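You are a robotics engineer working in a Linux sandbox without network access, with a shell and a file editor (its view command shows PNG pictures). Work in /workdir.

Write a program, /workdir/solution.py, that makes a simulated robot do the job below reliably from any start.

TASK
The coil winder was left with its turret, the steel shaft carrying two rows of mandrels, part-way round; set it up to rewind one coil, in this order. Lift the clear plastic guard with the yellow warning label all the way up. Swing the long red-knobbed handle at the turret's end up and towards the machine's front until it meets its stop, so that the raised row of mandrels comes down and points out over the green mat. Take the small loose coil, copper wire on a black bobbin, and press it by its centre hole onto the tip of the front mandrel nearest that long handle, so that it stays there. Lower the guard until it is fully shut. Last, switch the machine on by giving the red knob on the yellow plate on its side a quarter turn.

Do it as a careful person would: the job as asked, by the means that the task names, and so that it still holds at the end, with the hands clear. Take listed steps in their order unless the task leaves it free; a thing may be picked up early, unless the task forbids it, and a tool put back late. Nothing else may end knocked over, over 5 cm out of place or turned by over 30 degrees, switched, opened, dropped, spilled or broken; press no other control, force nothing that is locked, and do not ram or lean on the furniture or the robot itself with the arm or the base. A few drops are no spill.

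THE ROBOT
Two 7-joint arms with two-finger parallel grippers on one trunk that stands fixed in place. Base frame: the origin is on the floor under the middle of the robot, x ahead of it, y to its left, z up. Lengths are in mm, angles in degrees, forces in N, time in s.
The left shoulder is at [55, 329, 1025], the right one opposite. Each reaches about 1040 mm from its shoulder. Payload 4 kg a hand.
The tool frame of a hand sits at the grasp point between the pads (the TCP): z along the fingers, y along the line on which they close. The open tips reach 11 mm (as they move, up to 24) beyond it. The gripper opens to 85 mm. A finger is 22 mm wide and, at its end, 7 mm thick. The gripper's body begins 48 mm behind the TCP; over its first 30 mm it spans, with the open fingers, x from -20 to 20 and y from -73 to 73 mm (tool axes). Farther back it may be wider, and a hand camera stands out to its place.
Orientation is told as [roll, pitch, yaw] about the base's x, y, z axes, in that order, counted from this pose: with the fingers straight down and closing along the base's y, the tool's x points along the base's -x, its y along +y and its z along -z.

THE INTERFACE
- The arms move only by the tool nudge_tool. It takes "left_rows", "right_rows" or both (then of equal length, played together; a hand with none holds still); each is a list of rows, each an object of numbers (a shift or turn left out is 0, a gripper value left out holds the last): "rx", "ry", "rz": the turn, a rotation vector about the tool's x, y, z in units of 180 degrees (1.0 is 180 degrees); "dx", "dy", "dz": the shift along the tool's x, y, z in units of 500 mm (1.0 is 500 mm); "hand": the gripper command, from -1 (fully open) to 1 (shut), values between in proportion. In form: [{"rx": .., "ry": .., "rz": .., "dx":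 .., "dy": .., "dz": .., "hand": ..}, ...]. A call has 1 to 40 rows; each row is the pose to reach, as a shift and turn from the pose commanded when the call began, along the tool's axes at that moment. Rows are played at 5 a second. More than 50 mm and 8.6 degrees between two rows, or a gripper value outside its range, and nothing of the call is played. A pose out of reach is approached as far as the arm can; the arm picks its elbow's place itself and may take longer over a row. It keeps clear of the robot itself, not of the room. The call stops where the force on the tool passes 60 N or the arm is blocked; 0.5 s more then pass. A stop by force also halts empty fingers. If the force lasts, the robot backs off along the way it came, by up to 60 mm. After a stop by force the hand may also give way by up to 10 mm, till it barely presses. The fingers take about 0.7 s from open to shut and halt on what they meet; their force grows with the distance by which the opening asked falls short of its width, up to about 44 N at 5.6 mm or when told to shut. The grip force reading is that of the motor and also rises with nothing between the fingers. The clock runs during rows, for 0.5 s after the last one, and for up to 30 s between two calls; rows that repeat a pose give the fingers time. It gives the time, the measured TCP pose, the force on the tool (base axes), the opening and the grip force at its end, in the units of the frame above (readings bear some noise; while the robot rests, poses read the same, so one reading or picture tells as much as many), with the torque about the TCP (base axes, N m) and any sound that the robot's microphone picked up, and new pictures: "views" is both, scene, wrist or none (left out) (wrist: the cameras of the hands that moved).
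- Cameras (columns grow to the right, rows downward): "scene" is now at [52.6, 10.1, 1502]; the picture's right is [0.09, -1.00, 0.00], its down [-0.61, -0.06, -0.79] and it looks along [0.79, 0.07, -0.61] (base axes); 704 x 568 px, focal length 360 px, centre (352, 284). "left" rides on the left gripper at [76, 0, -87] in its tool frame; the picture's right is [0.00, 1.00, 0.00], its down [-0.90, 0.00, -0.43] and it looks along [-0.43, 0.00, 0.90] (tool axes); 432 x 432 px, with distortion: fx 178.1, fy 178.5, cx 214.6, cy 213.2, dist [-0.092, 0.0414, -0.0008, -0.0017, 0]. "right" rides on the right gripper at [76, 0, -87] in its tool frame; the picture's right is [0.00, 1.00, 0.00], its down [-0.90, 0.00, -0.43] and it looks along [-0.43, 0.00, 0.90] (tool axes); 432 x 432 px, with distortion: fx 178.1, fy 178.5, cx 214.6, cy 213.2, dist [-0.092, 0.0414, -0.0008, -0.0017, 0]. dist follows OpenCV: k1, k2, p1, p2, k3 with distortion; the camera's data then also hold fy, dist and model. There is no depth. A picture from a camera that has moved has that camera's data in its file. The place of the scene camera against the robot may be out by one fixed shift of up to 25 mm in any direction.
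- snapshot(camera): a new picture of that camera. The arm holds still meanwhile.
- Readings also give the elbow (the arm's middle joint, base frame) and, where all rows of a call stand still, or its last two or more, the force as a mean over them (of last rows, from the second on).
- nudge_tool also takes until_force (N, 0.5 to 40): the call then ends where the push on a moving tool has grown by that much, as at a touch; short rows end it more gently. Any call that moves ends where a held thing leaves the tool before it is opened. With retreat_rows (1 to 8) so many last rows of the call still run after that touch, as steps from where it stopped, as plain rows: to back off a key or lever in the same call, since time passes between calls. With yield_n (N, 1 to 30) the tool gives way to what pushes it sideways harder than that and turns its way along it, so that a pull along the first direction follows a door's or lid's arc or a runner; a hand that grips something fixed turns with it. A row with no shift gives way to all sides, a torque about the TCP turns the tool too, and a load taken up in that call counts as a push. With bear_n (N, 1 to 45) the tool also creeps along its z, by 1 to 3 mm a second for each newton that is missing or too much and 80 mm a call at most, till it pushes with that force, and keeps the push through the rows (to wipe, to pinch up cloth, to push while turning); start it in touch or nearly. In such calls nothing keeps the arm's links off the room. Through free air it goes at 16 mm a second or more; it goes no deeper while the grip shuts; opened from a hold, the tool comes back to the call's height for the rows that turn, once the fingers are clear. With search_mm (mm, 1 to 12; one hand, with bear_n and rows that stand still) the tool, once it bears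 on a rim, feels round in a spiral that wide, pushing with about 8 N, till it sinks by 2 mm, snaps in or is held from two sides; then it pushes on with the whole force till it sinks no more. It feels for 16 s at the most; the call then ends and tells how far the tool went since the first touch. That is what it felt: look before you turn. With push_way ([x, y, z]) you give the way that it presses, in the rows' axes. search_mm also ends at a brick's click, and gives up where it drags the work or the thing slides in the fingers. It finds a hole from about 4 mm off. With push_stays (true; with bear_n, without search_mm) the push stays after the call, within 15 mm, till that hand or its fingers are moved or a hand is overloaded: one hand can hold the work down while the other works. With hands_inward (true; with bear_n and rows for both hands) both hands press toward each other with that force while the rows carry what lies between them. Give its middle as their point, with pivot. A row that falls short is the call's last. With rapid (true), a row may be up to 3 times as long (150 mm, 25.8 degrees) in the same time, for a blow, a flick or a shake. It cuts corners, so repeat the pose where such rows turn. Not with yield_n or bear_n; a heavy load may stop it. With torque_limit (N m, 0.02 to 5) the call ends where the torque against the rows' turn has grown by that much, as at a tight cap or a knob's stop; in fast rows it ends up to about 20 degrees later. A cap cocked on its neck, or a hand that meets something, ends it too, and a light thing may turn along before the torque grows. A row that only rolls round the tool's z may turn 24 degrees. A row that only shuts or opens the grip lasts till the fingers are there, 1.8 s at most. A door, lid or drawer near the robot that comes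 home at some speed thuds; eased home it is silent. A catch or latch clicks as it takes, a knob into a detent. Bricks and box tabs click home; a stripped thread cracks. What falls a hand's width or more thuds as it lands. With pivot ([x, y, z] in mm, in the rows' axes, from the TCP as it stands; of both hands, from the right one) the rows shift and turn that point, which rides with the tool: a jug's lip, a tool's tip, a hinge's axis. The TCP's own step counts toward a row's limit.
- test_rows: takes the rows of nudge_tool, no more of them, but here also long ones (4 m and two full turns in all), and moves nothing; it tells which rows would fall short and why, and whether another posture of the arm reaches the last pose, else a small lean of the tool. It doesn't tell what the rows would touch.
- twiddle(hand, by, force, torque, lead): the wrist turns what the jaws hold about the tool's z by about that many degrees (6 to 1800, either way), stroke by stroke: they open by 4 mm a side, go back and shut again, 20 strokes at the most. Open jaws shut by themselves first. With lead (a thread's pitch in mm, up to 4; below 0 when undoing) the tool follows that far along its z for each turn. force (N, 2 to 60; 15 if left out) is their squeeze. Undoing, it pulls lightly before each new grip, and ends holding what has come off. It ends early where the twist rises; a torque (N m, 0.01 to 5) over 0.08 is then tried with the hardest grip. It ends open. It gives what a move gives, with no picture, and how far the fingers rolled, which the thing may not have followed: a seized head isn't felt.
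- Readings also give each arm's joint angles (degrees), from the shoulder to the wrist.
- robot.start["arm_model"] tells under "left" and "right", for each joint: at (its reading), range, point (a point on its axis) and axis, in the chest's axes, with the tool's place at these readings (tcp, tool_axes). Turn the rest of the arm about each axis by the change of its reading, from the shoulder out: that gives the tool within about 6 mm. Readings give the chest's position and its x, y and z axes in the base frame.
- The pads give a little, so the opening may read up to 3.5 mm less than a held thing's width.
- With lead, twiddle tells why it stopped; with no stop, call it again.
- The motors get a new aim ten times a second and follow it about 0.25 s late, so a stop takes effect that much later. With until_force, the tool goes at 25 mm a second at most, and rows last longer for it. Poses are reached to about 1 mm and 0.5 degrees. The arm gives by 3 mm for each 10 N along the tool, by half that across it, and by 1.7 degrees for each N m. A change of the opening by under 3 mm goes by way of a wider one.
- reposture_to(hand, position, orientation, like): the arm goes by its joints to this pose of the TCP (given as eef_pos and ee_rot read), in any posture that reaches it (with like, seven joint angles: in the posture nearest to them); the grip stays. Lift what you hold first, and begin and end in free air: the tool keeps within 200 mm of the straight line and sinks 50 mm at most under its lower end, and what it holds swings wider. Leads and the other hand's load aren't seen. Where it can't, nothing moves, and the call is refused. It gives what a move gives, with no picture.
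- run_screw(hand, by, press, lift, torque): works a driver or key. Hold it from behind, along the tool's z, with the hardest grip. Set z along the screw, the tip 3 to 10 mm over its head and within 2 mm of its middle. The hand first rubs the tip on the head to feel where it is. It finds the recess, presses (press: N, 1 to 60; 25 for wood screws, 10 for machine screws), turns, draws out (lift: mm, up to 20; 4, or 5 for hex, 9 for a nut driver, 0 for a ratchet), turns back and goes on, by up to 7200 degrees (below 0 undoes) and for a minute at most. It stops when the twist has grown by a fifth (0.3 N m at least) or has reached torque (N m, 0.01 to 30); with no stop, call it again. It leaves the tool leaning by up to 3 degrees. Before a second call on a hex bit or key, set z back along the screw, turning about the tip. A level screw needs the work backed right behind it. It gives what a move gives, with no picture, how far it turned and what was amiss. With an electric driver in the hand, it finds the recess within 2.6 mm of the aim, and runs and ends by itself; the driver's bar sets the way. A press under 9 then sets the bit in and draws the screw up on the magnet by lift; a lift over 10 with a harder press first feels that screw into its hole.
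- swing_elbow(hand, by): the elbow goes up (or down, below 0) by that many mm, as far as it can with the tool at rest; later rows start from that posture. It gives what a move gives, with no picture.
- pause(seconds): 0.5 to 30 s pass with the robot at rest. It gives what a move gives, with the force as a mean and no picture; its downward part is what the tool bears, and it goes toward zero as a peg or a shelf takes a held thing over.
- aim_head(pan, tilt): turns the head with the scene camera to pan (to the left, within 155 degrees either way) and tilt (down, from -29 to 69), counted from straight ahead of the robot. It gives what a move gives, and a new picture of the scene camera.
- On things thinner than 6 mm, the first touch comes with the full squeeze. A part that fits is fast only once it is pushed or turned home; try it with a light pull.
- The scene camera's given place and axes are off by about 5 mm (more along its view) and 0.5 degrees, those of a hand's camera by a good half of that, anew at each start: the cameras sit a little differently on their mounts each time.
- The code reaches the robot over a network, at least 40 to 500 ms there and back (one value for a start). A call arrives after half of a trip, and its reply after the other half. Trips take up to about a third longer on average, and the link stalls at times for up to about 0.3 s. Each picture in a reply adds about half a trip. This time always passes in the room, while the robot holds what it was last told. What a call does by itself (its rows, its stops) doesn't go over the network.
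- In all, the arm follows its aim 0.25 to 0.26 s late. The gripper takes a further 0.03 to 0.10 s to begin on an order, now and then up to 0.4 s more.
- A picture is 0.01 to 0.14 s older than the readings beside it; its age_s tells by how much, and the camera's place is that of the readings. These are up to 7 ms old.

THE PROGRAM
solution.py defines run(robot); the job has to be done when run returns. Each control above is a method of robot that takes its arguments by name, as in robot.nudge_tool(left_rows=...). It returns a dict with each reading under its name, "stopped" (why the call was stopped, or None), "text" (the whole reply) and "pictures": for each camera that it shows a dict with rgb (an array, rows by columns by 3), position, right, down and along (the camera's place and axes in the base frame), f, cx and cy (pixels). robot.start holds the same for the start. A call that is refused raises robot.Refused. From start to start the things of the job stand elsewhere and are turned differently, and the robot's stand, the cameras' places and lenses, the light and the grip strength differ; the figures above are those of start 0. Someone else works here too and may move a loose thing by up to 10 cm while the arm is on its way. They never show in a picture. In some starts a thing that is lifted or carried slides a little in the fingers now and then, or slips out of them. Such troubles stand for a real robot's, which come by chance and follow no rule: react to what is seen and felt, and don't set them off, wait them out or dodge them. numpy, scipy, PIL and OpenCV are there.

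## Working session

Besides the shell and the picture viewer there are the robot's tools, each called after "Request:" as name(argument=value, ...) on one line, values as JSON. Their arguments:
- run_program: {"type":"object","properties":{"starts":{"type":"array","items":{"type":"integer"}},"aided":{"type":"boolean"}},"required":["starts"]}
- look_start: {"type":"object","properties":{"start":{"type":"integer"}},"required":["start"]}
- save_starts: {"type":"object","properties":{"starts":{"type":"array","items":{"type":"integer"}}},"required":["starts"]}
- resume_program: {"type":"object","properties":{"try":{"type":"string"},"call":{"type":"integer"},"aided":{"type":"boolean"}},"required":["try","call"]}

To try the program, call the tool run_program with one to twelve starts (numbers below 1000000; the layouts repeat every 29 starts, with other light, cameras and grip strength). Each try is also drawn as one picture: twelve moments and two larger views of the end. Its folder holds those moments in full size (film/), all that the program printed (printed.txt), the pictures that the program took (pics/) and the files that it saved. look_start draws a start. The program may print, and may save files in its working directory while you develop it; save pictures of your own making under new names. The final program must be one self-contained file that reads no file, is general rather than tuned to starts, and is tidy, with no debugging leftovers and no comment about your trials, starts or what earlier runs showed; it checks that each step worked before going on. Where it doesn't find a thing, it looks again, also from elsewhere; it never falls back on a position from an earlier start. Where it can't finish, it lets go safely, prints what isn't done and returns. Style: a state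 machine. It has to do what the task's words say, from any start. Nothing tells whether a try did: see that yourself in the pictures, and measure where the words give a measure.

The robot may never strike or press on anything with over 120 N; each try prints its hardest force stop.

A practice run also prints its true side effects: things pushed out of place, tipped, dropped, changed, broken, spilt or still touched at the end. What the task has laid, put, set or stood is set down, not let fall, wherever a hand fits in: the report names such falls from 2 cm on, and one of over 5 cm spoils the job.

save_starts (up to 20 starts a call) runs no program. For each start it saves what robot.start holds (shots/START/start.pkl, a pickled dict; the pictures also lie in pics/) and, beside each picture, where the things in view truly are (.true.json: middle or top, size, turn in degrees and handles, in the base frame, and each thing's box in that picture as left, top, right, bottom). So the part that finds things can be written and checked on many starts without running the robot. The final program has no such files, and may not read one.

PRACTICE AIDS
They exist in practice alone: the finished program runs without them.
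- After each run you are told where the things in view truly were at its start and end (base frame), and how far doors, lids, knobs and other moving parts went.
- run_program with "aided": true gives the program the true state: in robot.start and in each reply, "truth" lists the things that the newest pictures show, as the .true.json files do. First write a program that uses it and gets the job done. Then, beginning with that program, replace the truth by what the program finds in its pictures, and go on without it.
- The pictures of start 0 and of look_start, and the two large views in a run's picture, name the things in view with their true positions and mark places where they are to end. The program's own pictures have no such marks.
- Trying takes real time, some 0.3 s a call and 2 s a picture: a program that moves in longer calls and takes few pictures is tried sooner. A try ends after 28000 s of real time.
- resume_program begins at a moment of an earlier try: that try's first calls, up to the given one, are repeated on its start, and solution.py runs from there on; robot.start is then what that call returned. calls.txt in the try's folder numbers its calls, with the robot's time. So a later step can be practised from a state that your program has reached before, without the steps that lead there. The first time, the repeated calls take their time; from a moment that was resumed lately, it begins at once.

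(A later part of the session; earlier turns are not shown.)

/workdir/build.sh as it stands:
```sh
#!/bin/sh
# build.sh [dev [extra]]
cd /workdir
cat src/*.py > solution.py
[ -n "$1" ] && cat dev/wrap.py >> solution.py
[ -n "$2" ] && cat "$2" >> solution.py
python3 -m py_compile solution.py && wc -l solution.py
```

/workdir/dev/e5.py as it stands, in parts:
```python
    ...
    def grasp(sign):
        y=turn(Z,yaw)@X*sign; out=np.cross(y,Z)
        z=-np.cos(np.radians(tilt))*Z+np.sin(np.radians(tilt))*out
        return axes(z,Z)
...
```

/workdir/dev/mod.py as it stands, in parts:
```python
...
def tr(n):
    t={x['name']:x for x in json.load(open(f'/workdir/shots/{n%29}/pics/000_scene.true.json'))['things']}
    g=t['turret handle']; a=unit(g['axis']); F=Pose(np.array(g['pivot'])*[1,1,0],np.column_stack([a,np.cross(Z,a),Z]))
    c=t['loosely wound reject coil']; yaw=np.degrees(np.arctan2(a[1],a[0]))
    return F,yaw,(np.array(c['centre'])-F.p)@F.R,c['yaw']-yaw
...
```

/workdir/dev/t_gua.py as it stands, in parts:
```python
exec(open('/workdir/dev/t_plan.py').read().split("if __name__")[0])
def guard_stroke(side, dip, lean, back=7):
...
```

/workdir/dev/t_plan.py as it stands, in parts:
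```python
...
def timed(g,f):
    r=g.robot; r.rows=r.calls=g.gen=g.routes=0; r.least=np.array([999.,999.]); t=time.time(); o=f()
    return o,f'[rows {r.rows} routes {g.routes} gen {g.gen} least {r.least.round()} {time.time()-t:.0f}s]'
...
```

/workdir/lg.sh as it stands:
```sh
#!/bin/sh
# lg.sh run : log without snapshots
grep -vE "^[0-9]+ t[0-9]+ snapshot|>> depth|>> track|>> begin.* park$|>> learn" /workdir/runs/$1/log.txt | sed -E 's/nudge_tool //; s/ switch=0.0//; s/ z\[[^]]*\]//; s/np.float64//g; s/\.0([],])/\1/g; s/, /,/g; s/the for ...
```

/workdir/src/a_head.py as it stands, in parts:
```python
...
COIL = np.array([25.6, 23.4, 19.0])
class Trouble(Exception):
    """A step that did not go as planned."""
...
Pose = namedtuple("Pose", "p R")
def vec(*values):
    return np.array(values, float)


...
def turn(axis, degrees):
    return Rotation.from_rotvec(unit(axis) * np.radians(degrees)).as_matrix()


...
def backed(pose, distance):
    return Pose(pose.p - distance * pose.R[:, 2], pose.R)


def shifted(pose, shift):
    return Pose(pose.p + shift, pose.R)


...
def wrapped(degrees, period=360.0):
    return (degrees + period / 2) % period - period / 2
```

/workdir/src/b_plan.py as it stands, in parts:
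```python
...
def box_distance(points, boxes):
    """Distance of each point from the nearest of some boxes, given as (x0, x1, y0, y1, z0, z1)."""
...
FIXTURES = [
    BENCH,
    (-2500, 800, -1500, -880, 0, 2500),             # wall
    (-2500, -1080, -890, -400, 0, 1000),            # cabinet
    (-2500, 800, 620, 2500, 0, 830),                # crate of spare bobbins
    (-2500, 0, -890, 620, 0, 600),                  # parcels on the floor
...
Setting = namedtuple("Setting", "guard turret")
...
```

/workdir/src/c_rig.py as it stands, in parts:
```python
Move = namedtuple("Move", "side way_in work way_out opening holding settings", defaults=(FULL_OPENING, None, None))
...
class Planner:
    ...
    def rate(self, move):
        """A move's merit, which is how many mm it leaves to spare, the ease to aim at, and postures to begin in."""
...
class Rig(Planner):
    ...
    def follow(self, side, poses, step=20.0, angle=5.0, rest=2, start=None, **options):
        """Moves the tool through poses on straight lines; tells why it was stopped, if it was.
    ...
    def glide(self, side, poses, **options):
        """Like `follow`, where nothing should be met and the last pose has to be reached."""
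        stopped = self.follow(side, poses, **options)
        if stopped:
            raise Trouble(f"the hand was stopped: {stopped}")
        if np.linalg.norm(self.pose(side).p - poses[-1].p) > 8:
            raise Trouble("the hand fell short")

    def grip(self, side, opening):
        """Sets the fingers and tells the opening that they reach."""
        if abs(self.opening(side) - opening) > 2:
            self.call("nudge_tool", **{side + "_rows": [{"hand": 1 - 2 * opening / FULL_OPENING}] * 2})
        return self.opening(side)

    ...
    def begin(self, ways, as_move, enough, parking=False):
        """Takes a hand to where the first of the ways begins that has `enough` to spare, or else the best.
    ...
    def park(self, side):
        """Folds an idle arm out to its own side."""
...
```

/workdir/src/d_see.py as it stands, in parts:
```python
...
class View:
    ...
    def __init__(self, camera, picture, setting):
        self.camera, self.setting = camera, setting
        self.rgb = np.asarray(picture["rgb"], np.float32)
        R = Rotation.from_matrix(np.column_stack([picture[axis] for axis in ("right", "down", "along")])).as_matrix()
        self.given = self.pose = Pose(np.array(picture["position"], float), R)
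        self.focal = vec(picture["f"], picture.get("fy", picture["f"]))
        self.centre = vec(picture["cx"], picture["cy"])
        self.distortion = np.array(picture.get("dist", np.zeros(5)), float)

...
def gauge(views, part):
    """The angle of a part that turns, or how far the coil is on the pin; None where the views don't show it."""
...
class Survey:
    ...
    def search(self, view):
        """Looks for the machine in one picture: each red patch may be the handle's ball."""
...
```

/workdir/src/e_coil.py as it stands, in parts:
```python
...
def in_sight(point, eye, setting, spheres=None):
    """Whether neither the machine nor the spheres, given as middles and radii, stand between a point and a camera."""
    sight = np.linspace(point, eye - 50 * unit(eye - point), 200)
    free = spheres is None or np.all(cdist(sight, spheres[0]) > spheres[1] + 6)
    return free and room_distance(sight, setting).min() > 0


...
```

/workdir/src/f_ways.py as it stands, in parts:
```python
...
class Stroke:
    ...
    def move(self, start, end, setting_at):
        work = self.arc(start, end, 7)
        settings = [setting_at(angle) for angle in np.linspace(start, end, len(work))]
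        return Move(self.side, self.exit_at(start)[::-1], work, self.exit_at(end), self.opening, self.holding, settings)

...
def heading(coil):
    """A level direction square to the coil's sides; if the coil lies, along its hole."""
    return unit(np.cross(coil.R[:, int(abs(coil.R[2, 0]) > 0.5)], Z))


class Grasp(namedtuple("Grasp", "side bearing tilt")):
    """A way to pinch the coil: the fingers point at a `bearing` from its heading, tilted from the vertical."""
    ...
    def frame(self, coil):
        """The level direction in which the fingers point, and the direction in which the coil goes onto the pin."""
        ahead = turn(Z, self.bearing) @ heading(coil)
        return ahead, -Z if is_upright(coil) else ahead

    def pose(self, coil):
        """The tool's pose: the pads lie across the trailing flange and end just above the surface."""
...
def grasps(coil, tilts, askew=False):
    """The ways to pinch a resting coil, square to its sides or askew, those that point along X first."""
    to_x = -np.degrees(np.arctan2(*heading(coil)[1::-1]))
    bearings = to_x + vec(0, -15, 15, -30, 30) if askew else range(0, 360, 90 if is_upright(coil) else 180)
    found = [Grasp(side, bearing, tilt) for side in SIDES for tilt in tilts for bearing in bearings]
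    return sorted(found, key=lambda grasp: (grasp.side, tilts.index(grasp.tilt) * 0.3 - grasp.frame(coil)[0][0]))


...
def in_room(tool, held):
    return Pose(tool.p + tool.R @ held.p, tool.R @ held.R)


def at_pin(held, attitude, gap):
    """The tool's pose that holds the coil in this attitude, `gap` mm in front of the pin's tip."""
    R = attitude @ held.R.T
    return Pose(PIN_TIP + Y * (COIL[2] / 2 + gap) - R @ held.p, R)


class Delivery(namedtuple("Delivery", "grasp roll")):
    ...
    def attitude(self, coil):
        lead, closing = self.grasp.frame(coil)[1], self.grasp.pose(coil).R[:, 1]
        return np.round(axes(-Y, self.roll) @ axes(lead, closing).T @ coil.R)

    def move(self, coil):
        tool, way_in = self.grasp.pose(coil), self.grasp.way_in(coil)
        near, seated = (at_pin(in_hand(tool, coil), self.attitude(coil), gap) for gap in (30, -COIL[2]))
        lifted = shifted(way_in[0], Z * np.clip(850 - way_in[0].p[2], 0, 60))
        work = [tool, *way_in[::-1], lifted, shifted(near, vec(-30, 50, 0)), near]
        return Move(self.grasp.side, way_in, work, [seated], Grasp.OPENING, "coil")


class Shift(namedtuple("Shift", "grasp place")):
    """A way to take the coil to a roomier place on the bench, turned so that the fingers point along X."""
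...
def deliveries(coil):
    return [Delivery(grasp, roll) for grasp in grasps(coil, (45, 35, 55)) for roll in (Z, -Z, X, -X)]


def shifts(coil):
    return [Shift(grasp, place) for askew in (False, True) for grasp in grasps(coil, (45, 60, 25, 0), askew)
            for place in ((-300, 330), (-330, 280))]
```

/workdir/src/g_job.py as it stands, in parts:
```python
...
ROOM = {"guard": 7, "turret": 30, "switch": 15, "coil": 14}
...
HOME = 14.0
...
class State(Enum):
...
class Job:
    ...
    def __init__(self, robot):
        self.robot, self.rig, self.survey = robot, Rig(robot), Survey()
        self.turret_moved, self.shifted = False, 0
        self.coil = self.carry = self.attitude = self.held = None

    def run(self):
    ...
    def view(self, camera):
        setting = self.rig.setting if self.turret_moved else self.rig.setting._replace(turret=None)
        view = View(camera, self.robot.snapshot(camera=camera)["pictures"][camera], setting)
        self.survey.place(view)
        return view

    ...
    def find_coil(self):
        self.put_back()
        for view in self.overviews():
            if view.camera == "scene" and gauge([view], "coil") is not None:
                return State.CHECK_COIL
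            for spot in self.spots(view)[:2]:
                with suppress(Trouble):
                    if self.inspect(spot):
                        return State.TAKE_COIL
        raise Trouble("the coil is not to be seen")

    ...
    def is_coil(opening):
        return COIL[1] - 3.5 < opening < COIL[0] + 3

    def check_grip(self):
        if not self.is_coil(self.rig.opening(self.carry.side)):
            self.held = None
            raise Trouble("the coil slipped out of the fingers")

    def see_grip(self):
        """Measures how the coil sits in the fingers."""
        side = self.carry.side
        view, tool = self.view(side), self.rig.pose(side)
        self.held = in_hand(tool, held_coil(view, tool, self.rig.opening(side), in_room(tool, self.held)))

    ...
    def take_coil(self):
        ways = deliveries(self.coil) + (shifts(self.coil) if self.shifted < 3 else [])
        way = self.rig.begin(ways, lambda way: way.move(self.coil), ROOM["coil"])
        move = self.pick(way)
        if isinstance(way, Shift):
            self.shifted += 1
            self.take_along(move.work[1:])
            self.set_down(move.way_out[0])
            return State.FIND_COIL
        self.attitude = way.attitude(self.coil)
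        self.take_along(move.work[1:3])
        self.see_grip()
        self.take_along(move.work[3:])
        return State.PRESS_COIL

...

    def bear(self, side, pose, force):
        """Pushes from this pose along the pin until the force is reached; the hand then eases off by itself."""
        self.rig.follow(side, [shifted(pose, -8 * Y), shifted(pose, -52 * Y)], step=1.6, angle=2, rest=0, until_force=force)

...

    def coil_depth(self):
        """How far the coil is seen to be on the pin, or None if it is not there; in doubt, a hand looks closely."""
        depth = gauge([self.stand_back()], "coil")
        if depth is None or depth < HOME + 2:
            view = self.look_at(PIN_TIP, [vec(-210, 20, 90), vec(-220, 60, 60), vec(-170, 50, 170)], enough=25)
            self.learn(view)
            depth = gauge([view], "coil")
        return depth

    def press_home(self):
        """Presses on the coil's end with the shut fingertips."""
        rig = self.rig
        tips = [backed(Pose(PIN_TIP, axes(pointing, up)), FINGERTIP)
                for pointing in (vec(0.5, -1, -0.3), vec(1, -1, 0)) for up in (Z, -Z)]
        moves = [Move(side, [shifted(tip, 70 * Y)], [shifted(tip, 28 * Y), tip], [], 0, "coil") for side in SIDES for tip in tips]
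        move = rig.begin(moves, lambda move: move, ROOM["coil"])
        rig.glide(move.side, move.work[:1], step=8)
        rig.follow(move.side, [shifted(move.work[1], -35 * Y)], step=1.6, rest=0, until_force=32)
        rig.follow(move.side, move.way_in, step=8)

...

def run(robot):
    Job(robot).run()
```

```bash
cd /workdir && python3 - <<'E'
s=open('src/g_job.py').read()
a=s.index("    def bear(self, side, pose, force):"); b=s.index("    def coil_depth(self):")
s=s[:a]+'''    def bear(self, pose, force):
        """Pushes from this pose along the pin until the force is reached; the hand then eases off by itself."""
        way = [shifted(pose, -8 * Y), shifted(pose, -52 * Y)]
        self.rig.follow(self.carry.side, way, step=1.6, angle=2, rest=0, until_force=force)
        self.check_grip()

    def find_pin(self):
        """Feels for the pin with the coil's hole; tells whether the coil sank onto it."""
        rig, side, ready = self.rig, self.carry.side, at_pin(self.held, self.attitude, 8)
        for _ in range(2):
            rig.glide(side, [ready], step=8)
        self.bear(ready, 4)
        rim, way = min(self.depth(), 2), (-Y @ rig.pose(side).R).tolist()
        rig.call("nudge_tool", **{side + "_rows": [{}] * 4}, bear_n=22, push_way=way, search_mm=7)
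        self.check_grip()
        return self.depth() > rim + 3

    def seat(self):
        """Presses the coil on, harder each time, until it goes no farther; tells whether it then stands a light pull."""
        rig, side, R = self.rig, self.carry.side, at_pin(self.held, self.attitude, 0).R
        for force in (28, 34, 38, 40):
            before = self.depth()
            self.bear(Pose(in_room(rig.pose(side), self.held).p - R @ self.held.p, R), force)
            if self.depth() > HOME and self.depth() - before < 1.5:
                return bool(rig.follow(side, [shifted(rig.pose(side), 10 * Y)], step=1, until_force=5))
        return False

    def leave_pin(self, letting_go):
        rig, side = self.rig, self.carry.side
        if letting_go:
            rig.grip(side, Grasp.OPENING)
            self.held = None
        rig.follow(side, [shifted(rig.pose(side), 45 * Y)], step=5)
        if letting_go:
            rig.follow(side, [backed(rig.pose(side), 50)])

    def press_coil(self):
        for _ in range(3):
            self.see_grip()
            fast = False
            try:
                fast = self.find_pin() and self.seat()
            finally:
                self.leave_pin(letting_go=fast or self.held is None)
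            if fast:
                return State.CHECK_COIL
            self.check_grip()
        raise Trouble("the coil does not go onto the mandrel")

'''+s[b:]
a=s.index("    def press_home(self):"); b=s.index("def run(robot):")
s=s[:a]+'''    def press_again(self, depth):
        """Takes hold of a coil that is only part of the way on, as it was held before, and seats it."""
        rig, side = self.rig, self.carry.side
        near, hold = (at_pin(self.pinch, self.attitude, gap) for gap in (30, -depth))
        rig.begin([Move(side, [near], [hold], [], Grasp.OPENING, "coil")], lambda move: move, ROOM["coil"])
        try:
            rig.glide(side, [hold], step=5)
            rig.grip(side, 0)
            self.held = self.pinch
            self.seat()
            self.bear(rig.pose(side), 28)
        finally:
            self.leave_pin(letting_go=True)

    def check_coil(self):
        depth = self.coil_depth()
        if depth is not None and depth < HOME:
            self.press_again(depth)
            depth = self.coil_depth()
        if depth is None or depth < HOME:
            raise Trouble("the coil is not fast on the mandrel")
        return State.SHUT_GUARD


'''+s[b:]
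s=s.replace("self.coil = self.carry = self.attitude = self.held = None","self.coil = self.carry = self.attitude = self.pinch = self.held = None")
s=s.replace("        self.attitude = way.attitude(self.coil)\n","        self.attitude, self.pinch = way.attitude(self.coil), self.held\n")
s=s.replace("""if view.camera == "scene" and gauge([view], "coil") is not None:""","""if self.pinch and view.camera == "scene" and gauge([view], "coil") is not None:""")
s=s.replace("opening < COIL[0] + 3","opening < COIL[0] + 8")
open('src/g_job.py','w').write(s)
E
cat > dev/x_half.py <<'E'
def _main(job, robot):
    rig = job.rig
    seat, n = job.seat, [0]
    call = rig.call
    def call2(control, **k):
        if k.get("bear_n") and n[0] == 0: k["bear_n"] = 9
        return call(control, **k)
    rig.call = call2
    def seat2():
        n[0] += 1
        return True if n[0] == 1 else seat()
    job.seat = seat2
    job.shut_guard = lambda: State.DONE
    job.run()
E
./build.sh dev dev/x_half.py
```

```text
1669 solution.py
```

Request:
run_program(starts=[28,11,13], aided=true)

```text
start 28: the program ran to its end; ended at 328 s after 113 calls; force stops 0; side effects: none; picture: runs/031_start28/film.png
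truly, at the start (base frame, mm): clear winder guard middle [970.0, -91.0, 1077.0], turned to -0.0 degrees (shut 0.0, open 100.0); turret handle middle [958.0, 82.0, 972.0], turned to 80.0 degrees (shut 0.0, open 180.0); loosely wound reject coil middle [662.0, 413.0, 719.0], turned -32.0 degrees; sixth side A mandrel top [724.0, 135.0, 1083.0], turned -180.0 degrees; main switch middle [612.0, -225.0, 945.0], turned to 0.0 degrees (shut 0.0, open 90.0); sixth winding flyer middle [724.0, -94.0, 1007.0], turned to 0.0 degrees (shut 0.0, open 360.0)
truly, at the end (base frame, mm): clear winder guard middle [970.0, -186.0, 1247.0], turned to 100.0 degrees (shut 0.0, open 100.0); turret handle middle [958.0, 83.0, 973.0], turned to 0.0 degrees (shut 0.0, open 180.0); loosely wound reject coil middle [724.0, 201.0, 937.0], turned 0.0 degrees; sixth side A mandrel top [724.0, 202.0, 941.0], turned -180.0 degrees; main switch middle [612.0, -225.0, 945.0], turned to 0.0 degrees (shut 0.0, open 90.0); open tin of degreasing paste middle [-350.0, -670.0, 876.0], turned -180.0 degrees
truly, parts that move: clear winder guard turns from 0 (shut) to 100 (open) degrees: -0 at the start, -0 to 100 on the way, 100 at the end; turret handle turns from 0 (shut) to 180 (open) degrees: 80 at the start, -0 to 80 on the way, 0 at the end; main switch turns from 0 (shut) to 90 (open) degrees: 0 at the start, 0 to 0 on the way, 0 at the end; sixth winding flyer turns from 0 (shut) to 360 (open) degrees: 0 at the start, 0 to 0 on the way, 0 at the end; fifth winding flyer turns from 0 (shut) to 360 (open) degrees: 0 at the start, 0 to 0 on the way, 0 at the end; fourth winding flyer turns from 0 (shut) to 360 (open) degrees: 0 at the start, 0 to 0 on the way, 0 at the end; third winding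 flyer turns from 0 (shut) to 360 (open) degrees: 0 at the start, 0 to 0 on the way, 0 at the end; second winding flyer turns from 0 (shut) to 360 (open) degrees: 0 at the start, 0 to 0 on the way, 0 at the end
Done: the turret is at its stop, the coil on its mandrel, the guard shut and the machine on.
frame [951.39, 83.89, 0.08, 79.78] calls 113 cpu 35

start 11: the program ran to its end; ended at 344 s after 112 calls; force stops 0; side effects: none; picture: runs/031_start11/film.png
truly, at the start (base frame, mm): clear winder guard middle [970.0, -91.0, 1077.0], turned to -0.0 degrees (shut 0.0, open 100.0); turret handle middle [958.0, 82.0, 972.0], turned to 80.0 degrees (shut 0.0, open 180.0); loosely wound reject coil middle [673.0, 409.0, 719.0], turned 140.0 degrees; sixth side A mandrel top [724.0, 135.0, 1083.0], turned -180.0 degrees; main switch middle [612.0, -225.0, 945.0], turned to 0.0 degrees (shut 0.0, open 90.0); sixth winding flyer middle [724.0, -94.0, 1007.0], turned to 0.0 degrees (shut 0.0, open 360.0)
truly, at the end (base frame, mm): clear winder guard middle [970.0, -186.0, 1247.0], turned to 100.0 degrees (shut 0.0, open 100.0); turret handle middle [958.0, 83.0, 973.0], turned to 0.0 degrees (shut 0.0, open 180.0); loosely wound reject coil middle [724.0, 201.0, 937.0], turned -180.0 degrees; sixth side A mandrel top [724.0, 202.0, 941.0], turned -180.0 degrees; main switch middle [612.0, -225.0, 945.0], turned to 0.0 degrees (shut 0.0, open 90.0); open tin of degreasing paste middle [-350.0, -670.0, 876.0], turned -180.0 degrees
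truly, parts that move: clear winder guard turns from 0 (shut) to 100 (open) degrees: -0 at the start, -0 to 100 on the way, 100 at the end; turret handle turns from 0 (shut) to 180 (open) degrees: 80 at the start, -0 to 80 on the way, 0 at the end; main switch turns from 0 (shut) to 90 (open) degrees: 0 at the start, 0 to 0 on the way, 0 at the end; sixth winding flyer turns from 0 (shut) to 360 (open) degrees: 0 at the start, 0 to 0 on the way, 0 at the end; fifth winding flyer turns from 0 (shut) to 360 (open) degrees: 0 at the start, 0 to 0 on the way, 0 at the end; fourth winding flyer turns from 0 (shut) to 360 (open) degrees: 0 at the start, 0 to 0 on the way, 0 at the end; third winding flyer turns from 0 (shut) to 360 (open) degrees: 0 at the start, 0 to 0 on the way, 0 at the end; second winding flyer turns from 0 (shut) to 360 (open) degrees: 0 at the start, 0 to 0 on the way, 0 at the end
Done: the turret is at its stop, the coil on its mandrel, the guard shut and the machine on.
frame [951.44, 83.23, 0.05, 79.75] calls 112 cpu 25

start 13: the program ran to its end; ended at 313 s after 116 calls; force stops 0; side effects: none; picture: runs/031_start13/film.png
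truly, at the start (base frame, mm): clear winder guard middle [551.0, -750.0, 1077.0], turned to -0.0 degrees (shut 0.0, open 100.0); turret handle middle [665.0, -619.0, 972.0], turned to 80.0 degrees (shut 0.0, open 180.0); loosely wound reject coil middle [686.0, -181.0, 719.0], turned 6.0 degrees; sixth side A mandrel top [536.0, -417.0, 1083.0], turned 135.0 degrees; main switch middle [203.0, -592.0, 945.0], turned to 0.0 degrees (shut 0.0, open 90.0); sixth winding flyer middle [375.0, -578.0, 1007.0], turned to 0.0 degrees (shut 0.0, open 360.0); fifth winding flyer middle [446.0, -649.0, 1007.0], turned to 0.0 degrees (shut 0.0, open 360.0); fourth winding flyer middle [516.0, -719.0, 1007.0], turned to 0.0 degrees (shut 0.0, open 360.0); empty bobbin middle [472.0, -556.0, 831.0], turned -32.0 degrees; empty bobbin middle [469.0, -593.0, 809.0], turned -110.0 degrees
truly, at the end (base frame, mm): clear winder guard middle [484.0, -818.0, 1247.0], turned to 100.0 degrees (shut 0.0, open 100.0); turret handle middle [665.0, -618.0, 973.0], turned to 0.0 degrees (shut 0.0, open 180.0); loosely wound reject coil middle [584.0, -369.0, 937.0], turned -135.0 degrees; sixth side A mandrel top [584.0, -369.0, 941.0], turned 135.0 degrees; main switch middle [203.0, -592.0, 945.0], turned to 0.0 degrees (shut 0.0, open 90.0); sixth winding flyer middle [375.0, -578.0, 1007.0], turned to 0.0 degrees (shut 0.0, open 360.0); fifth winding flyer middle [446.0, -649.0, 1007.0], turned to 0.0 degrees (shut 0.0, open 360.0); coil winder plug middle [-231.0, -981.0, 950.0], turned 135.0 degrees
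truly, parts that move: clear winder guard turns from 0 (shut) to 100 (open) degrees: -0 at the start, -0 to 100 on the way, 100 at the end; turret handle turns from 0 (shut) to 180 (open) degrees: 80 at the start, -0 to 80.1 on the way, 0 at the end; main switch turns from 0 (shut) to 90 (open) degrees: 0 at the start, 0 to 0 on the way, 0 at the end; sixth winding flyer turns from 0 (shut) to 360 (open) degrees: 0 at the start, 0 to 0 on the way, 0 at the end; fifth winding flyer turns from 0 (shut) to 360 (open) degrees: 0 at the start, 0 to 0 on the way, 0 at the end; fourth winding flyer turns from 0 (shut) to 360 (open) degrees: 0 at the start, 0 to 0 on the way, 0 at the end; third winding flyer turns from 0 (shut) to 360 (open) degrees: 0 at the start, 0 to 0 on the way, 0 at the end; second winding flyer turns from 0 (shut) to 360 (open) degrees: 0 at the start, 0 to 0 on the way, 0 at the end
Done: the turret is at its stop, the coil on its mandrel, the guard shut and the machine on.
frame [660.74, -613.48, -44.85, 80.38] calls 116 cpu 23
```

```bash
cd /workdir && for r in 28 11 13; do ./lg.sh 031_start$r 170 | awk '/PRESS_COIL/{f=1} f' | sed -E 's/guard=100.0 //; s/ T\[[^]]*\]//' | head -40; echo; done
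```

```text
  >> take_coil (1.0s) ======== -> PRESS_COIL
  >> fit (0.0s) [-228.7,165,937] x[-1,-0.05,0.01] misfit 0.57
  >> see_grip (0.1s) [-7.5,0.6,15.3] x[-0.74,0.01,-0.67]
80 t213 left rows5 p[-230.7,162.2,936.9] F[-0.4,-0.2,0] w23.7  handle=0.0 coil=[-226.4,145.7,937],-3,90
81 t215 left rows3 p[-230.7,161,936.1] F[-0.7,0.4,-0.8] w23.7  handle=0.0 coil=[-226.4,144.7,936],-3,90
82 t218 left rows34 p[-231.1,148.9,936.6] F[-0.3,0,-0.4] w23.7 {'until_force': 4} STOP force handle=0.0 coil=[-226.4,132.7,937],-3,90
83 t226 left rows4 p[-231.3,146.5,937.7] F[0.3,-0.1,-1.1] w23.7 {'bear_n': 9,'search_mm': 7} STOP it sank and bears again,or is held from h
84 t227 left rows2 p[-231.3,146.5,938] F[-0.2,-0.3,0.1] w44.4  handle=0.2 coil=[-227.4,130.7,937],-2,90
85 t230 left rows11 p[-232.1,191.7,938.8] F[0.9,-0.3,-0.2] w44.4  handle=0.2 coil=[-227.4,130.7,937],-2,90
86 t232 left rows5 p[-266.2,227.7,939.1] F[-0.3,0.4,-0.6] w44.4  handle=0.2 coil=[-227.4,130.7,937],-2,90
  >> press_coil (0.1s) ======== -> CHECK_COIL
90 t248 travel left ok calls 4 routes 1 cpu 1 wanted 32 gap 328 ease 41 p[-859,666,1175] q[-20,-15,49,99,-159,-62,-19]
  >> gauge (0.0s) coil 7.2 ['s'] each [7.2]
91 t248 travel left FAILED calls 0 routes 1 cpu 11 wanted 32 gap 238 ease -1513 p[-859,666,1175] q[-20,-15,49,99,-159,-62,-19]
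95 t273 travel left ok calls 4 routes 1 cpu 1 wanted 32 gap 82 ease 36 p[-341,162,963] q[1,50,12,140,31,-98,38]
  >> begin (11.3s) Move #1 left  merit 48.5 
  >> gauge (0.0s) coil 7.1 ['l'] each [7.1]
98 t282 travel left ok calls 2 routes 1 cpu 0 wanted 32 gap 32 ease 94 p[-233,183,935] q[-28,62,-13,101,70,-72,-103]
  >> begin (0.4s) Move #0 left  merit 31.7 
99 t284 left rows10 p[-232.8,146,937.8] F[0.1,-0.8,0] w44.4  handle=0.2 coil=[-227.2,130.4,937],-2,90
100 t286 left rows2 p[-232.8,146.2,937.6] F[0.5,1.1,-1] w23.6  handle=0.2 coil=[-227.2,130.4,938],-2,89
101 t290 left rows33 p[-232.5,140,937.1] F[-1.5,1.8,0.3] w23.6 {'until_force': 28} STOP force handle=0.0 coil=[-227.2,124.4,937],-3,90
102 t296 left rows33 p[-232.8,132.5,936.5] F[-2.3,2.2,0] w23.9 {'until_force': 34} STOP force handle=-0.0 coil=[-227.2,117.4,937],-1,90
103 t301 left rows33 p[-232.7,132.5,936.5] F[-1.4,2.6,0.5] w23.9 {'until_force': 38} STOP force handle=0.0 coil=[-227.2,117.4,937],0,91
104 t303 left rows12 p[-232.7,132.8,936.7] F[-0.5,-0.5,-0.5] w23.9 {'until_force': 5} STOP force handle=0.1 coil=[-227.2,118.4,937],0,90
105 t307 left rows33 p[-232.9,132.3,936.5] F[-0.6,1.2,0.1] w23.9 {'until_force': 28} STOP force handle=0.0 coil=[-227.2,117.4,937],0,91
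106 t309 left rows2 p[-234,131.5,936.8] F[-0.3,-0.6,0.2] w44.1  handle=0.0 coil=[-227.2,117.4,937],0,90
107 t312 left rows11 p[-232.8,177.2,936] F[-0.1,0.2,0.4] w44.1  handle=0.0 coil=[-227.2,117.4,937],0,90
108 t313 left rows5 p[-270.2,209.5,937] F[1,0.2,0.6] w44.1  handle=0.0 coil=[-227.2,117.4,937],0,90
112 t327 travel left ok calls 4 routes 1 cpu 1 wanted 32 gap 328 ease 68 p[-858,664,1175] q[18,20,132,99,-30,67,-148]
  >> gauge (0.0s) coil 20.8 ['s'] each [20.8]
  >> check_coil (14.2s) ======== -> SHUT_GUARD

  >> take_coil (1.1s) ======== -> PRESS_COIL
  >> fit (0.0s) [-226.1,166.3,938.2] x[-1,-0.06,0.01] misfit 0.52
  >> see_grip (0.1s) [-6.7,0.8,15] x[-0.74,0,-0.67]
77 t215 left rows5 p[-230.8,160.1,936.4] F[0.3,-1.4,-0.2] w23.6  handle=0.0 coil=[-226.3,142,936],178,89
78 t216 left rows3 p[-231.6,160.6,936.4] F[-0.3,0,-0.8] w23.6  handle=0.0 coil=[-227.3,142,936],178,89
79 t219 left rows34 p[-231.2,151.6,936.8] F[-1.4,0.4,1.9] w23.6 {'until_force': 4} STOP force handle=-0.0 coil=[-227.3,133,937],178,90
80 t237 left rows4 p[-230.6,144,937.3] F[-11.7,8.3,1.6] w23.6 {'bear_n': 9,'search_mm': 7} handle=-0.0 coil=[-226.3,127,937],175,89
81 t239 left rows2 p[-230.7,143.9,937.3] F[-0.4,1.1,-0.1] w45.1  handle=0.0 coil=[-227.3,127,937],179,89
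82 t242 left rows11 p[-227.3,183,939.4] F[0.1,-0.6,-0.1] w45.1  handle=0.0 coil=[-227.3,127,937],179,89
83 t244 left rows5 p[-260.2,220,939.7] F[0,0,-0.5] w45.1  handle=0.0 coil=[-227.3,127,937],179,89
  >> press_coil (0.1s) ======== -> CHECK_COIL
87 t259 travel left ok calls 4 routes 1 cpu 1 wanted 32 gap 328 ease 62 p[-859,663,1175] q[22,18,134,100,-28,66,-150]
  >> gauge (0.0s) coil 12.6 ['s'] each [12.6]
94 t286 travel left ok calls 6 routes 1 cpu 3 wanted 32 gap 48 ease 40 p[-347,136,954] q[-124,-74,-128,139,-24,-89,-60]
  >> begin (3.5s) Move #0 left  merit 42.6 
  >> gauge (0.0s) coil 10.9 ['l'] each [10.9]
99 t305 travel left ok calls 4 routes 1 cpu 1 wanted 32 gap 27 ease 40 p[-233,180,936] q[-59,104,-88,100,27,3,-14]
  >> begin (1.3s) Move #0 left  merit 26.9 
100 t308 left rows10 p[-232.1,142.2,938] F[1.1,0.5,1.2] w45.1  handle=0.0 coil=[-227.3,127,937],179,89
101 t310 left rows2 p[-232.1,142.6,937.4] F[-0.2,-0.4,-0.7] w24.1  handle=0.1 coil=[-227.3,127,937],179,89
102 t315 left rows33 p[-232.2,133.6,937.2] F[-2.2,1.6,0.7] w24.1 {'until_force': 28} STOP force handle=0.0 coil=[-227.3,119,937],179,90
103 t319 left rows33 p[-232.3,133.4,936.9] F[-2.3,3,0.1] w24.1 {'until_force': 34} STOP force handle=0.0 coil=[-227.3,118,937],180,90
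104 t321 left rows12 p[-232.3,133.6,936.9] F[-0.2,-0.3,0.6] w24.1 {'until_force': 5} STOP force handle=0.0 coil=[-227.3,119,937],180,90
105 t325 left rows33 p[-232.4,133.3,936.8] F[-0.2,3.4,0.5] w24.1 {'until_force': 28} STOP force handle=0.0 coil=[-227.3,118,937],-180,90
106 t327 left rows2 p[-232.5,132.3,936.9] F[-0.5,-0.1,-0.1] w43.9  handle=0.0 coil=[-227.3,118,937],-180,90
107 t330 left rows11 p[-232,177.6,937.6] F[0.5,0.6,0.2] w43.9  handle=0.0 coil=[-227.3,118,937],-180,90
108 t332 left rows5 p[-268.2,212.2,937.5] F[-0.3,0.1,-0.1] w43.9  handle=0.0 coil=[-227.3,118,937],-180,90
111 t344 travel left ok calls 3 routes 1 cpu 0 wanted 32 gap 328 ease 48 p[-860,663,1174] q[-142,49,-132,97,68,101,120]
  >> gauge (0.0s) coil 21.3 ['s'] each [21.3]
  >> check_coil (6.9s) ======== -> SHUT_GUARD

  >> take_coil (1.1s) ======== -> PRESS_COIL
  >> fit (0.0s) [-226.5,166.9,939.2] x[0.02,0,-1] misfit 0.62
  >> see_grip (0.0s) [-7.3,0.8,15.7] x[0.01,-1,0.01]
80 t197 left rows5 p[-232.2,161.1,936.3] F[-0.6,-0.4,-0.3] w25.8  handle=0.0 coil=[-225.2,144.6,936],-77,90
81 t198 left rows3 p[-232.2,160.4,936.7] F[-0.4,0.6,-0.6] w25.8  handle=0.0 coil=[-225.2,144.6,937],-138,90
82 t201 left rows33 p[-234.1,149.1,936.8] F[-0.9,0.6,-0.1] w25.8 {'until_force': 4} STOP force handle=-0.0 coil=[-226.7,133.3,937],-145,90
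83 t208 left rows4 p[-233.4,146.3,936.7] F[-0.2,0.5,0.8] w25.6 {'bear_n': 9,'search_mm': 7} STOP it sank and bears again,or is held from 
84 t210 left rows2 p[-233.4,146.3,936.7] F[-0.9,0.4,0.9] w44.3  handle=0.0 coil=[-226.7,130.5,937],-146,91
85 t212 left rows11 p[-233.2,191.1,936.3] F[0.2,-0.2,0.2] w44.3  handle=0.0 coil=[-226.7,130.5,937],-146,91
86 t214 left rows5 p[-270.9,225.4,937.1] F[-0.7,-1.4,-0.6] w44.3  handle=0.0 coil=[-226.7,130.5,937],-146,91
  >> press_coil (0.1s) ======== -> CHECK_COIL
91 t233 travel left ok calls 5 routes 1 cpu 1 wanted 32 gap 330 ease 50 p[-1362,562,1175] q[31,15,138,99,-22,64,-155]
  >> gauge (0.0s) coil 9.1 ['s'] each [9.1]
97 t252 travel left ok calls 5 routes 1 cpu 1 wanted 32 gap 48 ease 75 p[-345,135,956] q[80,64,35,106,-16,-70,-31]
  >> begin (0.9s) Move #0 left  merit 48.0 
  >> gauge (0.0s) coil 8.1 ['l'] each [8.1]
102 t269 travel left ok calls 4 routes 1 cpu 1 wanted 32 gap 31 ease 71 p[-234,184,938] q[42,78,30,52,47,-78,-147]
  >> begin (0.7s) Move #0 left  merit 30.6 
103 t272 left rows10 p[-233.3,144.8,938.2] F[0.1,-0.4,0.5] w44.3  handle=0.0 coil=[-226.8,130.5,937],-146,91
104 t273 left rows2 p[-233.4,144.8,937.2] F[-0.5,0.8,-0.1] w26.0  handle=0.1 coil=[-226.8,130.5,937],-132,90
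105 t280 left rows34 p[-233.7,133.7,937] F[-0.1,1.2,0.3] w26.0 {'until_force': 28} STOP force handle=0.1 coil=[-226.8,119.2,937],-116,90
106 t286 left rows33 p[-233.9,133.4,936.7] F[-2.2,3,-0.7] w26.0 {'until_force': 34} STOP force handle=0.0 coil=[-226.8,119.2,937],-117,91
107 t288 left rows12 p[-233.8,133.7,936.9] F[-0.6,-0.7,-0.5] w26.0 {'until_force': 5} STOP force handle=0.1 coil=[-226.8,119.2,937],-116,91
108 t293 left rows33 p[-234.2,133.6,936.7] F[-2.7,0.6,1.5] w26.0 {'until_force': 28} STOP force handle=0.0 coil=[-226.8,119.2,937],-128,91
109 t294 left rows2 p[-233.2,132.2,937.1] F[-0.1,0.3,0] w43.9  handle=0.0 coil=[-226.8,119.2,937],-135,91
110 t297 left rows11 p[-232.1,176.6,936.4] F[-0.2,0.5,-0.2] w43.9  handle=0.0 coil=[-226.8,119.2,937],-135,91
111 t298 left rows5 p[-268.5,212.4,936.8] F[0.1,-0.1,-0.6] w43.9  handle=0.0 coil=[-226.8,119.2,937],-135,91
115 t313 travel left ok calls 4 routes 1 cpu 1 wanted 32 gap 330 ease 97 p[-1360,563,1175] q[1,29,130,99,136,-78,45]
  >> gauge (0.0s) coil 20.0 ['s'] each [20]
  >> check_coil (4.5s) ======== -> SHUT_GUARD
```

```bash
cd /workdir && cat dev/t_plan.py | head -60; OMP_NUM_THREADS=1 python3 - <<'E'
exec(open('/workdir/dev/mod.py').read())
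for n in range(29):
    try:
        F,yaw,c,cy=tr(n); print(n,F.p[:2].round(),round(yaw),c.round(),round(wrapped(cy,90)))
    except Exception as e: print(n,e)
E
```

```text
exec(open('/workdir/dev/mod.py').read())
import sys
class Fake:
    Refused=KeyError
    def __init__(s,n):
        s.start=st(n); s.state=dict(s.start); s.ch={k:Chain(s.start,k) for k in SIDES}; s.rows=0; s.calls=0; s.least=np.array([999.,999.]); s.rig=None
        for k in SIDES: s.set(k,np.array(s.state[k+'_joint angles'],float))
    def set(s,side,q):
        t=s.ch[side].forward(q)[0]; s.state=dict(s.state); s.state[side+'_joint angles']=q; s.state[side+'_eef_pos']=t.p
        s.state[side+'_ee_rot']=Rotation.from_matrix(t.R@FINGERS_DOWN).as_euler('xyz',degrees=True); s.state['stopped']=None
    def nudge_tool(s,**k):
        side='left' if 'left_rows' in k else 'right'; rows=k[side+'_rows']; c=s.ch[side]; q=np.array(s.state[side+'_joint angles'])[None]; t0=c.forward(q[0])[0]; last=t0; Q=[]
        s.calls+=1; assert len(rows)<=40
        for r in rows:
            if 'hand' in r: s.state=dict(s.state); s.state[side+'_width']=(1-r['hand'])*42.5; continue
            s.rows+=1
            p=Pose(t0.p+t0.R@vec(r['dx'],r['dy'],r['dz'])*500,t0.R@Rotation.from_rotvec(vec(r['rx'],r['ry'],r['rz'])*np.pi).as_matrix())
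            assert len(between(last,p,50,8.6))==1
            for w in between(last,p,10,2): q=c.inverse(q,w,2)[0]; Q.append(q[0])
            last=p
        if Q: s.least=np.minimum(s.least,np.array(s.rig.gaps(side,np.array(Q),s.rig.setting,s.state[side+'_width'])).min(1))
        s.set(side,q[0]); return s.state
def rig(n):
    r=Fake(n); g=r.rig=Rig(r); g.frame=tr(n)[0]; g.setting=Setting(0,80); g.gen=0; g.routes=0
    lack=g.lack; route=g.route
    def l(m,w,p,L):
        g.gen+=len(L)>1; return lack(m,w,p,L)
    def ro(*a):
        g.routes+=1; return route(*a)
    g.lack=l; g.route=ro
    return g
def timed(g,f):
    r=g.robot; r.rows=r.calls=g.gen=g.routes=0; r.least=np.array([999.,999.]); t=time.time(); o=f()
    return o,f'[rows {r.rows} routes {g.routes} gen {g.gen} least {r.least.round()} {time.time()-t:.0f}s]'
def play(g,mv):
    q=g.joints(mv.side)[None]; gap,ease=g.rehearse(mv,q); q0=q[0]
    for p,s in g.stages(mv): q=g.chains[mv.side].inverse(q,g.to_base(p),3)[0]
    g.robot.set(mv.side,q[0]); g.state=g.robot.state; g.setting=s; g.parked.discard(mv.side)
    return f'gap {gap[0]:.0f} ease {ease[0]:.0f} q {q0.round()} park '+timed(g,lambda:g.park(mv.side))[1]
def part(g,name,S,a,b):
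    sa=lambda x:g.setting._replace(**{name:x}) if name!='switch' else g.setting
    try:
        w,txt=timed(g,lambda:g.begin(S,lambda w:w.move(a,b,sa),ROOM[name])); mv=w.move(a,b,sa)
        print(name,w.side,S.index(w),txt,play(g,mv),flush=True)
    except Trouble as e: print(name,'!!!',e,flush=True); g.setting=sa(b)
if __name__=='__main__':
  for n in (map(int,sys.argv[1:]) if sys.argv[1:] else [0,1,2,11,5,15,10,13]):
    g=rig(n); print('--',n,timed(g,lambda:g.park('right'))[1],timed(g,lambda:g.park('left'))[1],g.joints('left').round(),g.joints('right').round())
    for a in (('guard',guard_strokes(),0,100),('turret',turret_strokes(),80,0),('guard',guard_strokes(),100,0),('switch',switch_strokes(),0,90)): part(g,*a)
0 [900.  34.] 0 [-276.  404.  719.] 28
1 [950.  34.] 0 [-280.  380.  719.] -39
2 [900.  84.] 0 [-283.  232.  719.] 43
3 [900.  84.] 0 [-276.  326.  719.] -44
4 [900.  34.] 0 [-294.  369.  719.] -17
5 [900. 134.] 0 [-313.  124.  719.] 27
6 [900.  84.] 0 [-313.  357.  719.] 9
7 [900.  84.] 0 [-316.  391.  719.] 36
8 [900.  34.] 0 [-304.  270.  719.] -19
9 [950.  34.] 0 [-287.  289.  719.] 23
10 [ 731. -542.] -45 [-281.  235.  719.] 11
11 [950.  84.] 0 [-277.  325.  719.] -40
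12 [900.  84.] 0 [-317.  343.  719.] -10
13 [ 660. -613.] -45 [-287.  324.  719.] -39
14 [900.  84.] 0 [-312.  169.  719.] -35
15 [950. 134.] 0 [-279.  288.  719.] 38
16 [950. 134.] 0 [-307.  227.  719.] 5
17 [950. 134.] 0 [-309.  295.  719.] 29
18 [900. 134.] 0 [-299.  263.  719.] -43
19 [900.  84.] 0 [-276.  294.  719.] -25
20 [950. 134.] 0 [-279.  335.  719.] -25
21 [900. 134.] 0 [-298.  415.  719.] -20
22 [900.  34.] 0 [-294.  312.  719.] -11
23 [950.  84.] 0 [-310.  413.  719.] -41
24 [900. 134.] 0 [-296.  258.  719.] 0
25 [900. 134.] 0 [-285.  249.  719.] 17
26 [900. 134.] 0 [-312.  310.  719.] 19
27 [950.  34.] 0 [-312.  193.  719.] 13
28 [950.  84.] 0 [-288.  329.  719.] -32
```

```bash
cd /workdir && cat > dev/t_rand.py <<'E'
exec(open('/workdir/dev/t_plan.py').read().split("if __name__")[0])
rnd=np.random.default_rng(int(sys.argv[1])); t0=time.time()
while time.time()-t0<float(sys.argv[2]):
    n=int(rnd.integers(28)); F,yaw,c,cy=tr(n); c=c+turn(Z,rnd.uniform(0,360))@X*rnd.uniform(50,100)
    if box_distance(c,FIXTURES[1:])<22 or c[0]<-400: continue
    g=rig(n); g.park('right'); g.park('left'); g.setting=Setting(100,0)
    coil=Pose(c,turn(Z,rnd.uniform(0,360))); t1=time.time()
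    # can it be looked at?
    spot=c-9*Z
    offsets=[turn(Z,b)@vec(s,0,0.9*s) for s in (170,215) for b in (180,140,100,215)]
    offsets=[o for o in offsets if in_sight(spot+19*Z,spot+o,g.setting)]
    eye=(np.array(g.state['pictures']['scene']['position'])-F.p)@F.R
    vis=in_sight(spot+19*Z,eye,g.setting)
    W=deliveries(coil)+shifts(coil)
    try:
        w,txt=timed(g,lambda:g.begin(W,lambda w:w.move(coil),ROOM['coil'])); mv=w.move(coil)
        print(n,round(yaw),c.round(),'vis',vis,len(offsets),type(w).__name__,[x is w for x in W].index(True),w.grasp.side,w.grasp.tilt,txt,flush=True)
    except Trouble as e: print(n,round(yaw),c.round(),'vis',vis,len(offsets),'!!!',e,round(time.time()-t1),flush=True)
E
export OMP_NUM_THREADS=1; python3 dev/t_rand.py 1 420 > v/r1.txt 2>&1 & python3 dev/t_rand.py 2 420 > v/r2.txt 2>&1; wait; cat v/r1.txt v/r2.txt | wc -l;  cat v/r1.txt v/r2.txt | grep -E "!!!|False|Shift|Error" | cut -c1-150
```

```text
186
10 -45 [-226.  175.  719.] vis False 4 !!! the arms find no room for it 7
25 0 [-278.  164.  719.] vis True 8 !!! the arms find no room for it 8
24 0 [-274.  173.  719.] vis True 8 Shift 170 left 60 [rows 48 routes 1 gen 6 least [22. 17.] 11s]
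9 0 [-233.  209.  719.] vis False 6 Shift 108 left 60 [rows 48 routes 1 gen 1 least [40. 36.] 6s]
2 0 [-234.  188.  719.] vis False 6 !!! the arms find no room for it 9
16 0 [-256.  248.  719.] vis True 8 Shift 116 left 25 [rows 64 routes 1 gen 1 least [45. 37.] 6s]
10 -45 [-197.  283.  719.] vis True 8 Shift 162 left 45 [rows 48 routes 1 gen 1 least [39. 54.] 6s]
27 0 [-247.  217.  719.] vis False 8 Shift 104 left 60 [rows 47 routes 1 gen 1 least [39. 45.] 5s]
5 0 [-299.  179.  719.] vis True 8 Shift 160 left 45 [rows 51 routes 1 gen 1 least [34. 32.] 14s]
15 0 [-214.  248.  719.] vis False 6 Delivery 12 left 45 [rows 58 routes 1 gen 1 least [62. 37.] 1s]
16 0 [-265.  147.  719.] vis True 8 !!! the arms find no room for it 7
16 0 [-238.  171.  719.] vis False 6 !!! the arms find no room for it 7
19 0 [-213.  238.  719.] vis False 6 Delivery 20 left 55 [rows 34 routes 1 gen 1 least [45. 59.] 3s]
18 0 [-252.  208.  719.] vis False 8 !!! the arms find no room for it 7
2 0 [-210.  177.  719.] vis False 4 !!! the arms find no room for it 6
14 0 [-219.  204.  719.] vis False 4 !!! the arms find no room for it 7
10 -45 [-263.  305.  719.] vis True 8 Shift 100 left 25 [rows 47 routes 1 gen 1 least [40. 55.] 7s]
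10 -45 [-198.  214.  719.] vis False 4 !!! the arms find no room for it 6
15 0 [-217.  277.  719.] vis True 8 Shift 112 left 25 [rows 61 routes 1 gen 1 least [79. 37.] 5s]
2 0 [-209.  187.  719.] vis False 4 !!! the arms find no room for it 7
18 0 [-223.  202.  719.] vis False 4 !!! the arms find no room for it 7
24 0 [-234.  230.  719.] vis False 6 !!! the arms find no room for it 8
5 0 [-231.  154.  719.] vis False 3 !!! the arms find no room for it 7
18 0 [-282.  173.  719.] vis True 8 Shift 172 left 60 [rows 53 routes 1 gen 1 least [23. 23.] 10s]
```

```bash
cd /workdir && cat > dev/t_under.py <<'E'
exec(open('/workdir/dev/t_plan.py').read().split("if __name__")[0])
import re
L=[l for f in ('v/r1.txt','v/r2.txt') for l in open(f) if '!!!' in l]
for l in L[int(sys.argv[1])::2]:
    n=int(l.split()[0]); c=vec(*map(float,re.search(r'\[(.*?)\]',l).group(1).split()))
    g=rig(n); g.park('right'); g.park('left'); g.setting=Setting(100,0); coil=Pose(c,turn(Z,20)); out=[]
    for tilt in (60,66,72,78):
        best=(-99,None)
        for gr in grasps(coil,(tilt,),True)+[Grasp('left',-np.degrees(np.arctan2(*heading(coil)[1::-1]))+b,tilt) for b in (-45,-60,-75,-90)]:
            if gr.side!='left': continue
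            m=g.rate(Shift(gr,(-300,330)).move(coil))[0]
            if m>best[0]: best=(round(m),round(np.degrees(np.arctan2(*gr.frame(coil)[0][1::-1]))))
        out.append((tilt,best))
    print(n,c,out,flush=True)
E
export OMP_NUM_THREADS=1; python3 dev/t_under.py 0 > v/u1.txt 2>&1 & python3 dev/t_under.py 1 > v/u2.txt 2>&1; wait; cat v/u1.txt v/u2.txt
```

```text
10 [-226.  175.  719.] [(60, (0, 0)), (66, (0, 0)), (72, (0, 0)), (78, (0, 0))]
2 [-234.  188.  719.] [(60, (4, -90)), (66, (1, -90)), (72, (0, 0)), (78, (0, 0))]
16 [-238.  171.  719.] [(60, (0, 0)), (66, (0, 0)), (72, (0, 0)), (78, (0, 0))]
2 [-210.  177.  719.] [(60, (2, -90)), (66, (1, -90)), (72, (0, 0)), (78, (0, 0))]
10 [-198.  214.  719.] [(60, (0, 0)), (66, (0, 0)), (72, (0, 0)), (78, (0, 0))]
18 [-223.  202.  719.] [(60, (15, -90)), (66, (1, -90)), (72, (0, 0)), (78, (0, 0))]
5 [-231.  154.  719.] [(60, (0, 0)), (66, (0, 0)), (72, (0, 0)), (78, (0, 0))]
25 [-278.  164.  719.] [(60, (5, 0)), (66, (1, -45)), (72, (0, 0)), (78, (0, 0))]
16 [-265.  147.  719.] [(60, (3, 0)), (66, (1, 0)), (72, (0, 0)), (78, (0, 0))]
18 [-252.  208.  719.] [(60, (15, -90)), (66, (1, -90)), (72, (0, 0)), (78, (0, 0))]
14 [-219.  204.  719.] [(60, (5, -75)), (66, (1, -90)), (72, (0, 0)), (78, (0, 0))]
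2 [-209.  187.  719.] [(60, (4, -90)), (66, (1, -90)), (72, (0, 0)), (78, (0, 0))]
24 [-234.  230.  719.] [(60, (15, -90)), (66, (1, -90)), (72, (0, 0)), (78, (0, 0))]
```

```bash
cd /workdir && sed -i 's/vec(0, -15, 15, -30, 30) if askew/vec(0, -15, 15, -30, 30, -60, -90) if askew/' src/f_ways.py && ./build.sh && awk 'length>120{print FILENAME": "FNR": "$0}' src/*.py; python3 -m pyflakes solution.py 2>&1 | head; python3 - <<'E'
import ast,re,collections
src=open('/workdir/solution.py').read(); t=ast.parse(src)
names=set()
for n in ast.walk(t):
    if isinstance(n,(ast.FunctionDef,ast.ClassDef)): names.add(n.name)
    if isinstance(n,ast.Name) and isinstance(n.ctx,ast.Store): names.add(n.id)
    if isinstance(n,ast.Attribute) and isinstance(n.ctx,ast.Store): names.add(n.attr)
    if isinstance(n,ast.alias): names.add(n.asname or n.name)
    if isinstance(n,ast.arg): names.add(n.arg)
print([n for n in sorted(names) if len(re.findall(r'\b'+re.escape(n)+r'\b',src))<2])
E
```

```text
1541 solution.py
src/c_rig.py: 95:         steps = np.stack([np.linalg.norm(np.diff(tool.p, axis=1), axis=-1), turns, np.abs(np.diff(q, axis=1)).max(-1)], -1)
src/d_see.py: 122:     "coil": ("copper", np.array([PIN_TIP + vec(-9, COIL[2] / 2 - depth, 5) + GLOBE[:60] * [4, 7, 4] for depth in DEPTHS]),
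src/d_see.py: 240:             self.seen = {(view, name): np.sum(np.abs(miss) < 1) for (view, name, *_), miss in zip(found, misses(result.x))}
src/e_coil.py: 21:     for x0, x1, y0, y1, level in ((BENCH[0] + 12, 300, -240, BENCH[3] - 15, BENCH_Z), (MAT[0] + 5, 280, 70, MAT[3], MAT_Z)):
src/e_coil.py: 37:         score *= seen & (cv2.filter2D(np.float32(surface), -1, ring) > 0.4) & (xs > x0) & (xs < x1) & (ys > y0) & (ys < y1)
src/e_coil.py: 67:     return (colours - shares.T @ np.linalg.solve(shares @ shares.T + 1e-2 * np.eye(len(shares)), shares @ colours)).ravel()
src/e_coil.py: 114:         parts = [HOLE * near] * int(abs(height) > 12) + [BAND] * int(height > 12) + [FLANGE * near, WINDING, -FLANGE * near]
src/e_coil.py: 144:         return min((self.refine(start, shifts, turns) for start in sorted(starts, key=cost)[:8]), key=lambda fit: fit[1])
src/f_ways.py: 53:     """The handle's ball. The fingers' `closing` line turns with it, and they point as near to `pointing` as they can."""
src/f_ways.py: 82:     return [turret_stroke(side, flip * closing, pointing) for side in SIDES for closing in (vec(0.5, 1, 0.13), vec(0, 1, 0.13))
src/g_job.py: 210:         for target in (vec(-300, 250, BENCH_Z), vec(-150, 170, MAT_Z), vec(-150, 420, BENCH_Z), vec(-370, -60, BENCH_Z)):
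src/g_job.py: 361:         """Presses the coil on, harder each time, until it goes no farther; tells whether it then stands a light pull."""
python3.13: No module named pyflakes
['check_coil', 'find_coil', 'find_machine', 'look_over', 'press_coil', 'raise_guard', 'shut_guard', 'size_up', 'swing_turret', 'switch_on', 'take_coil']
```

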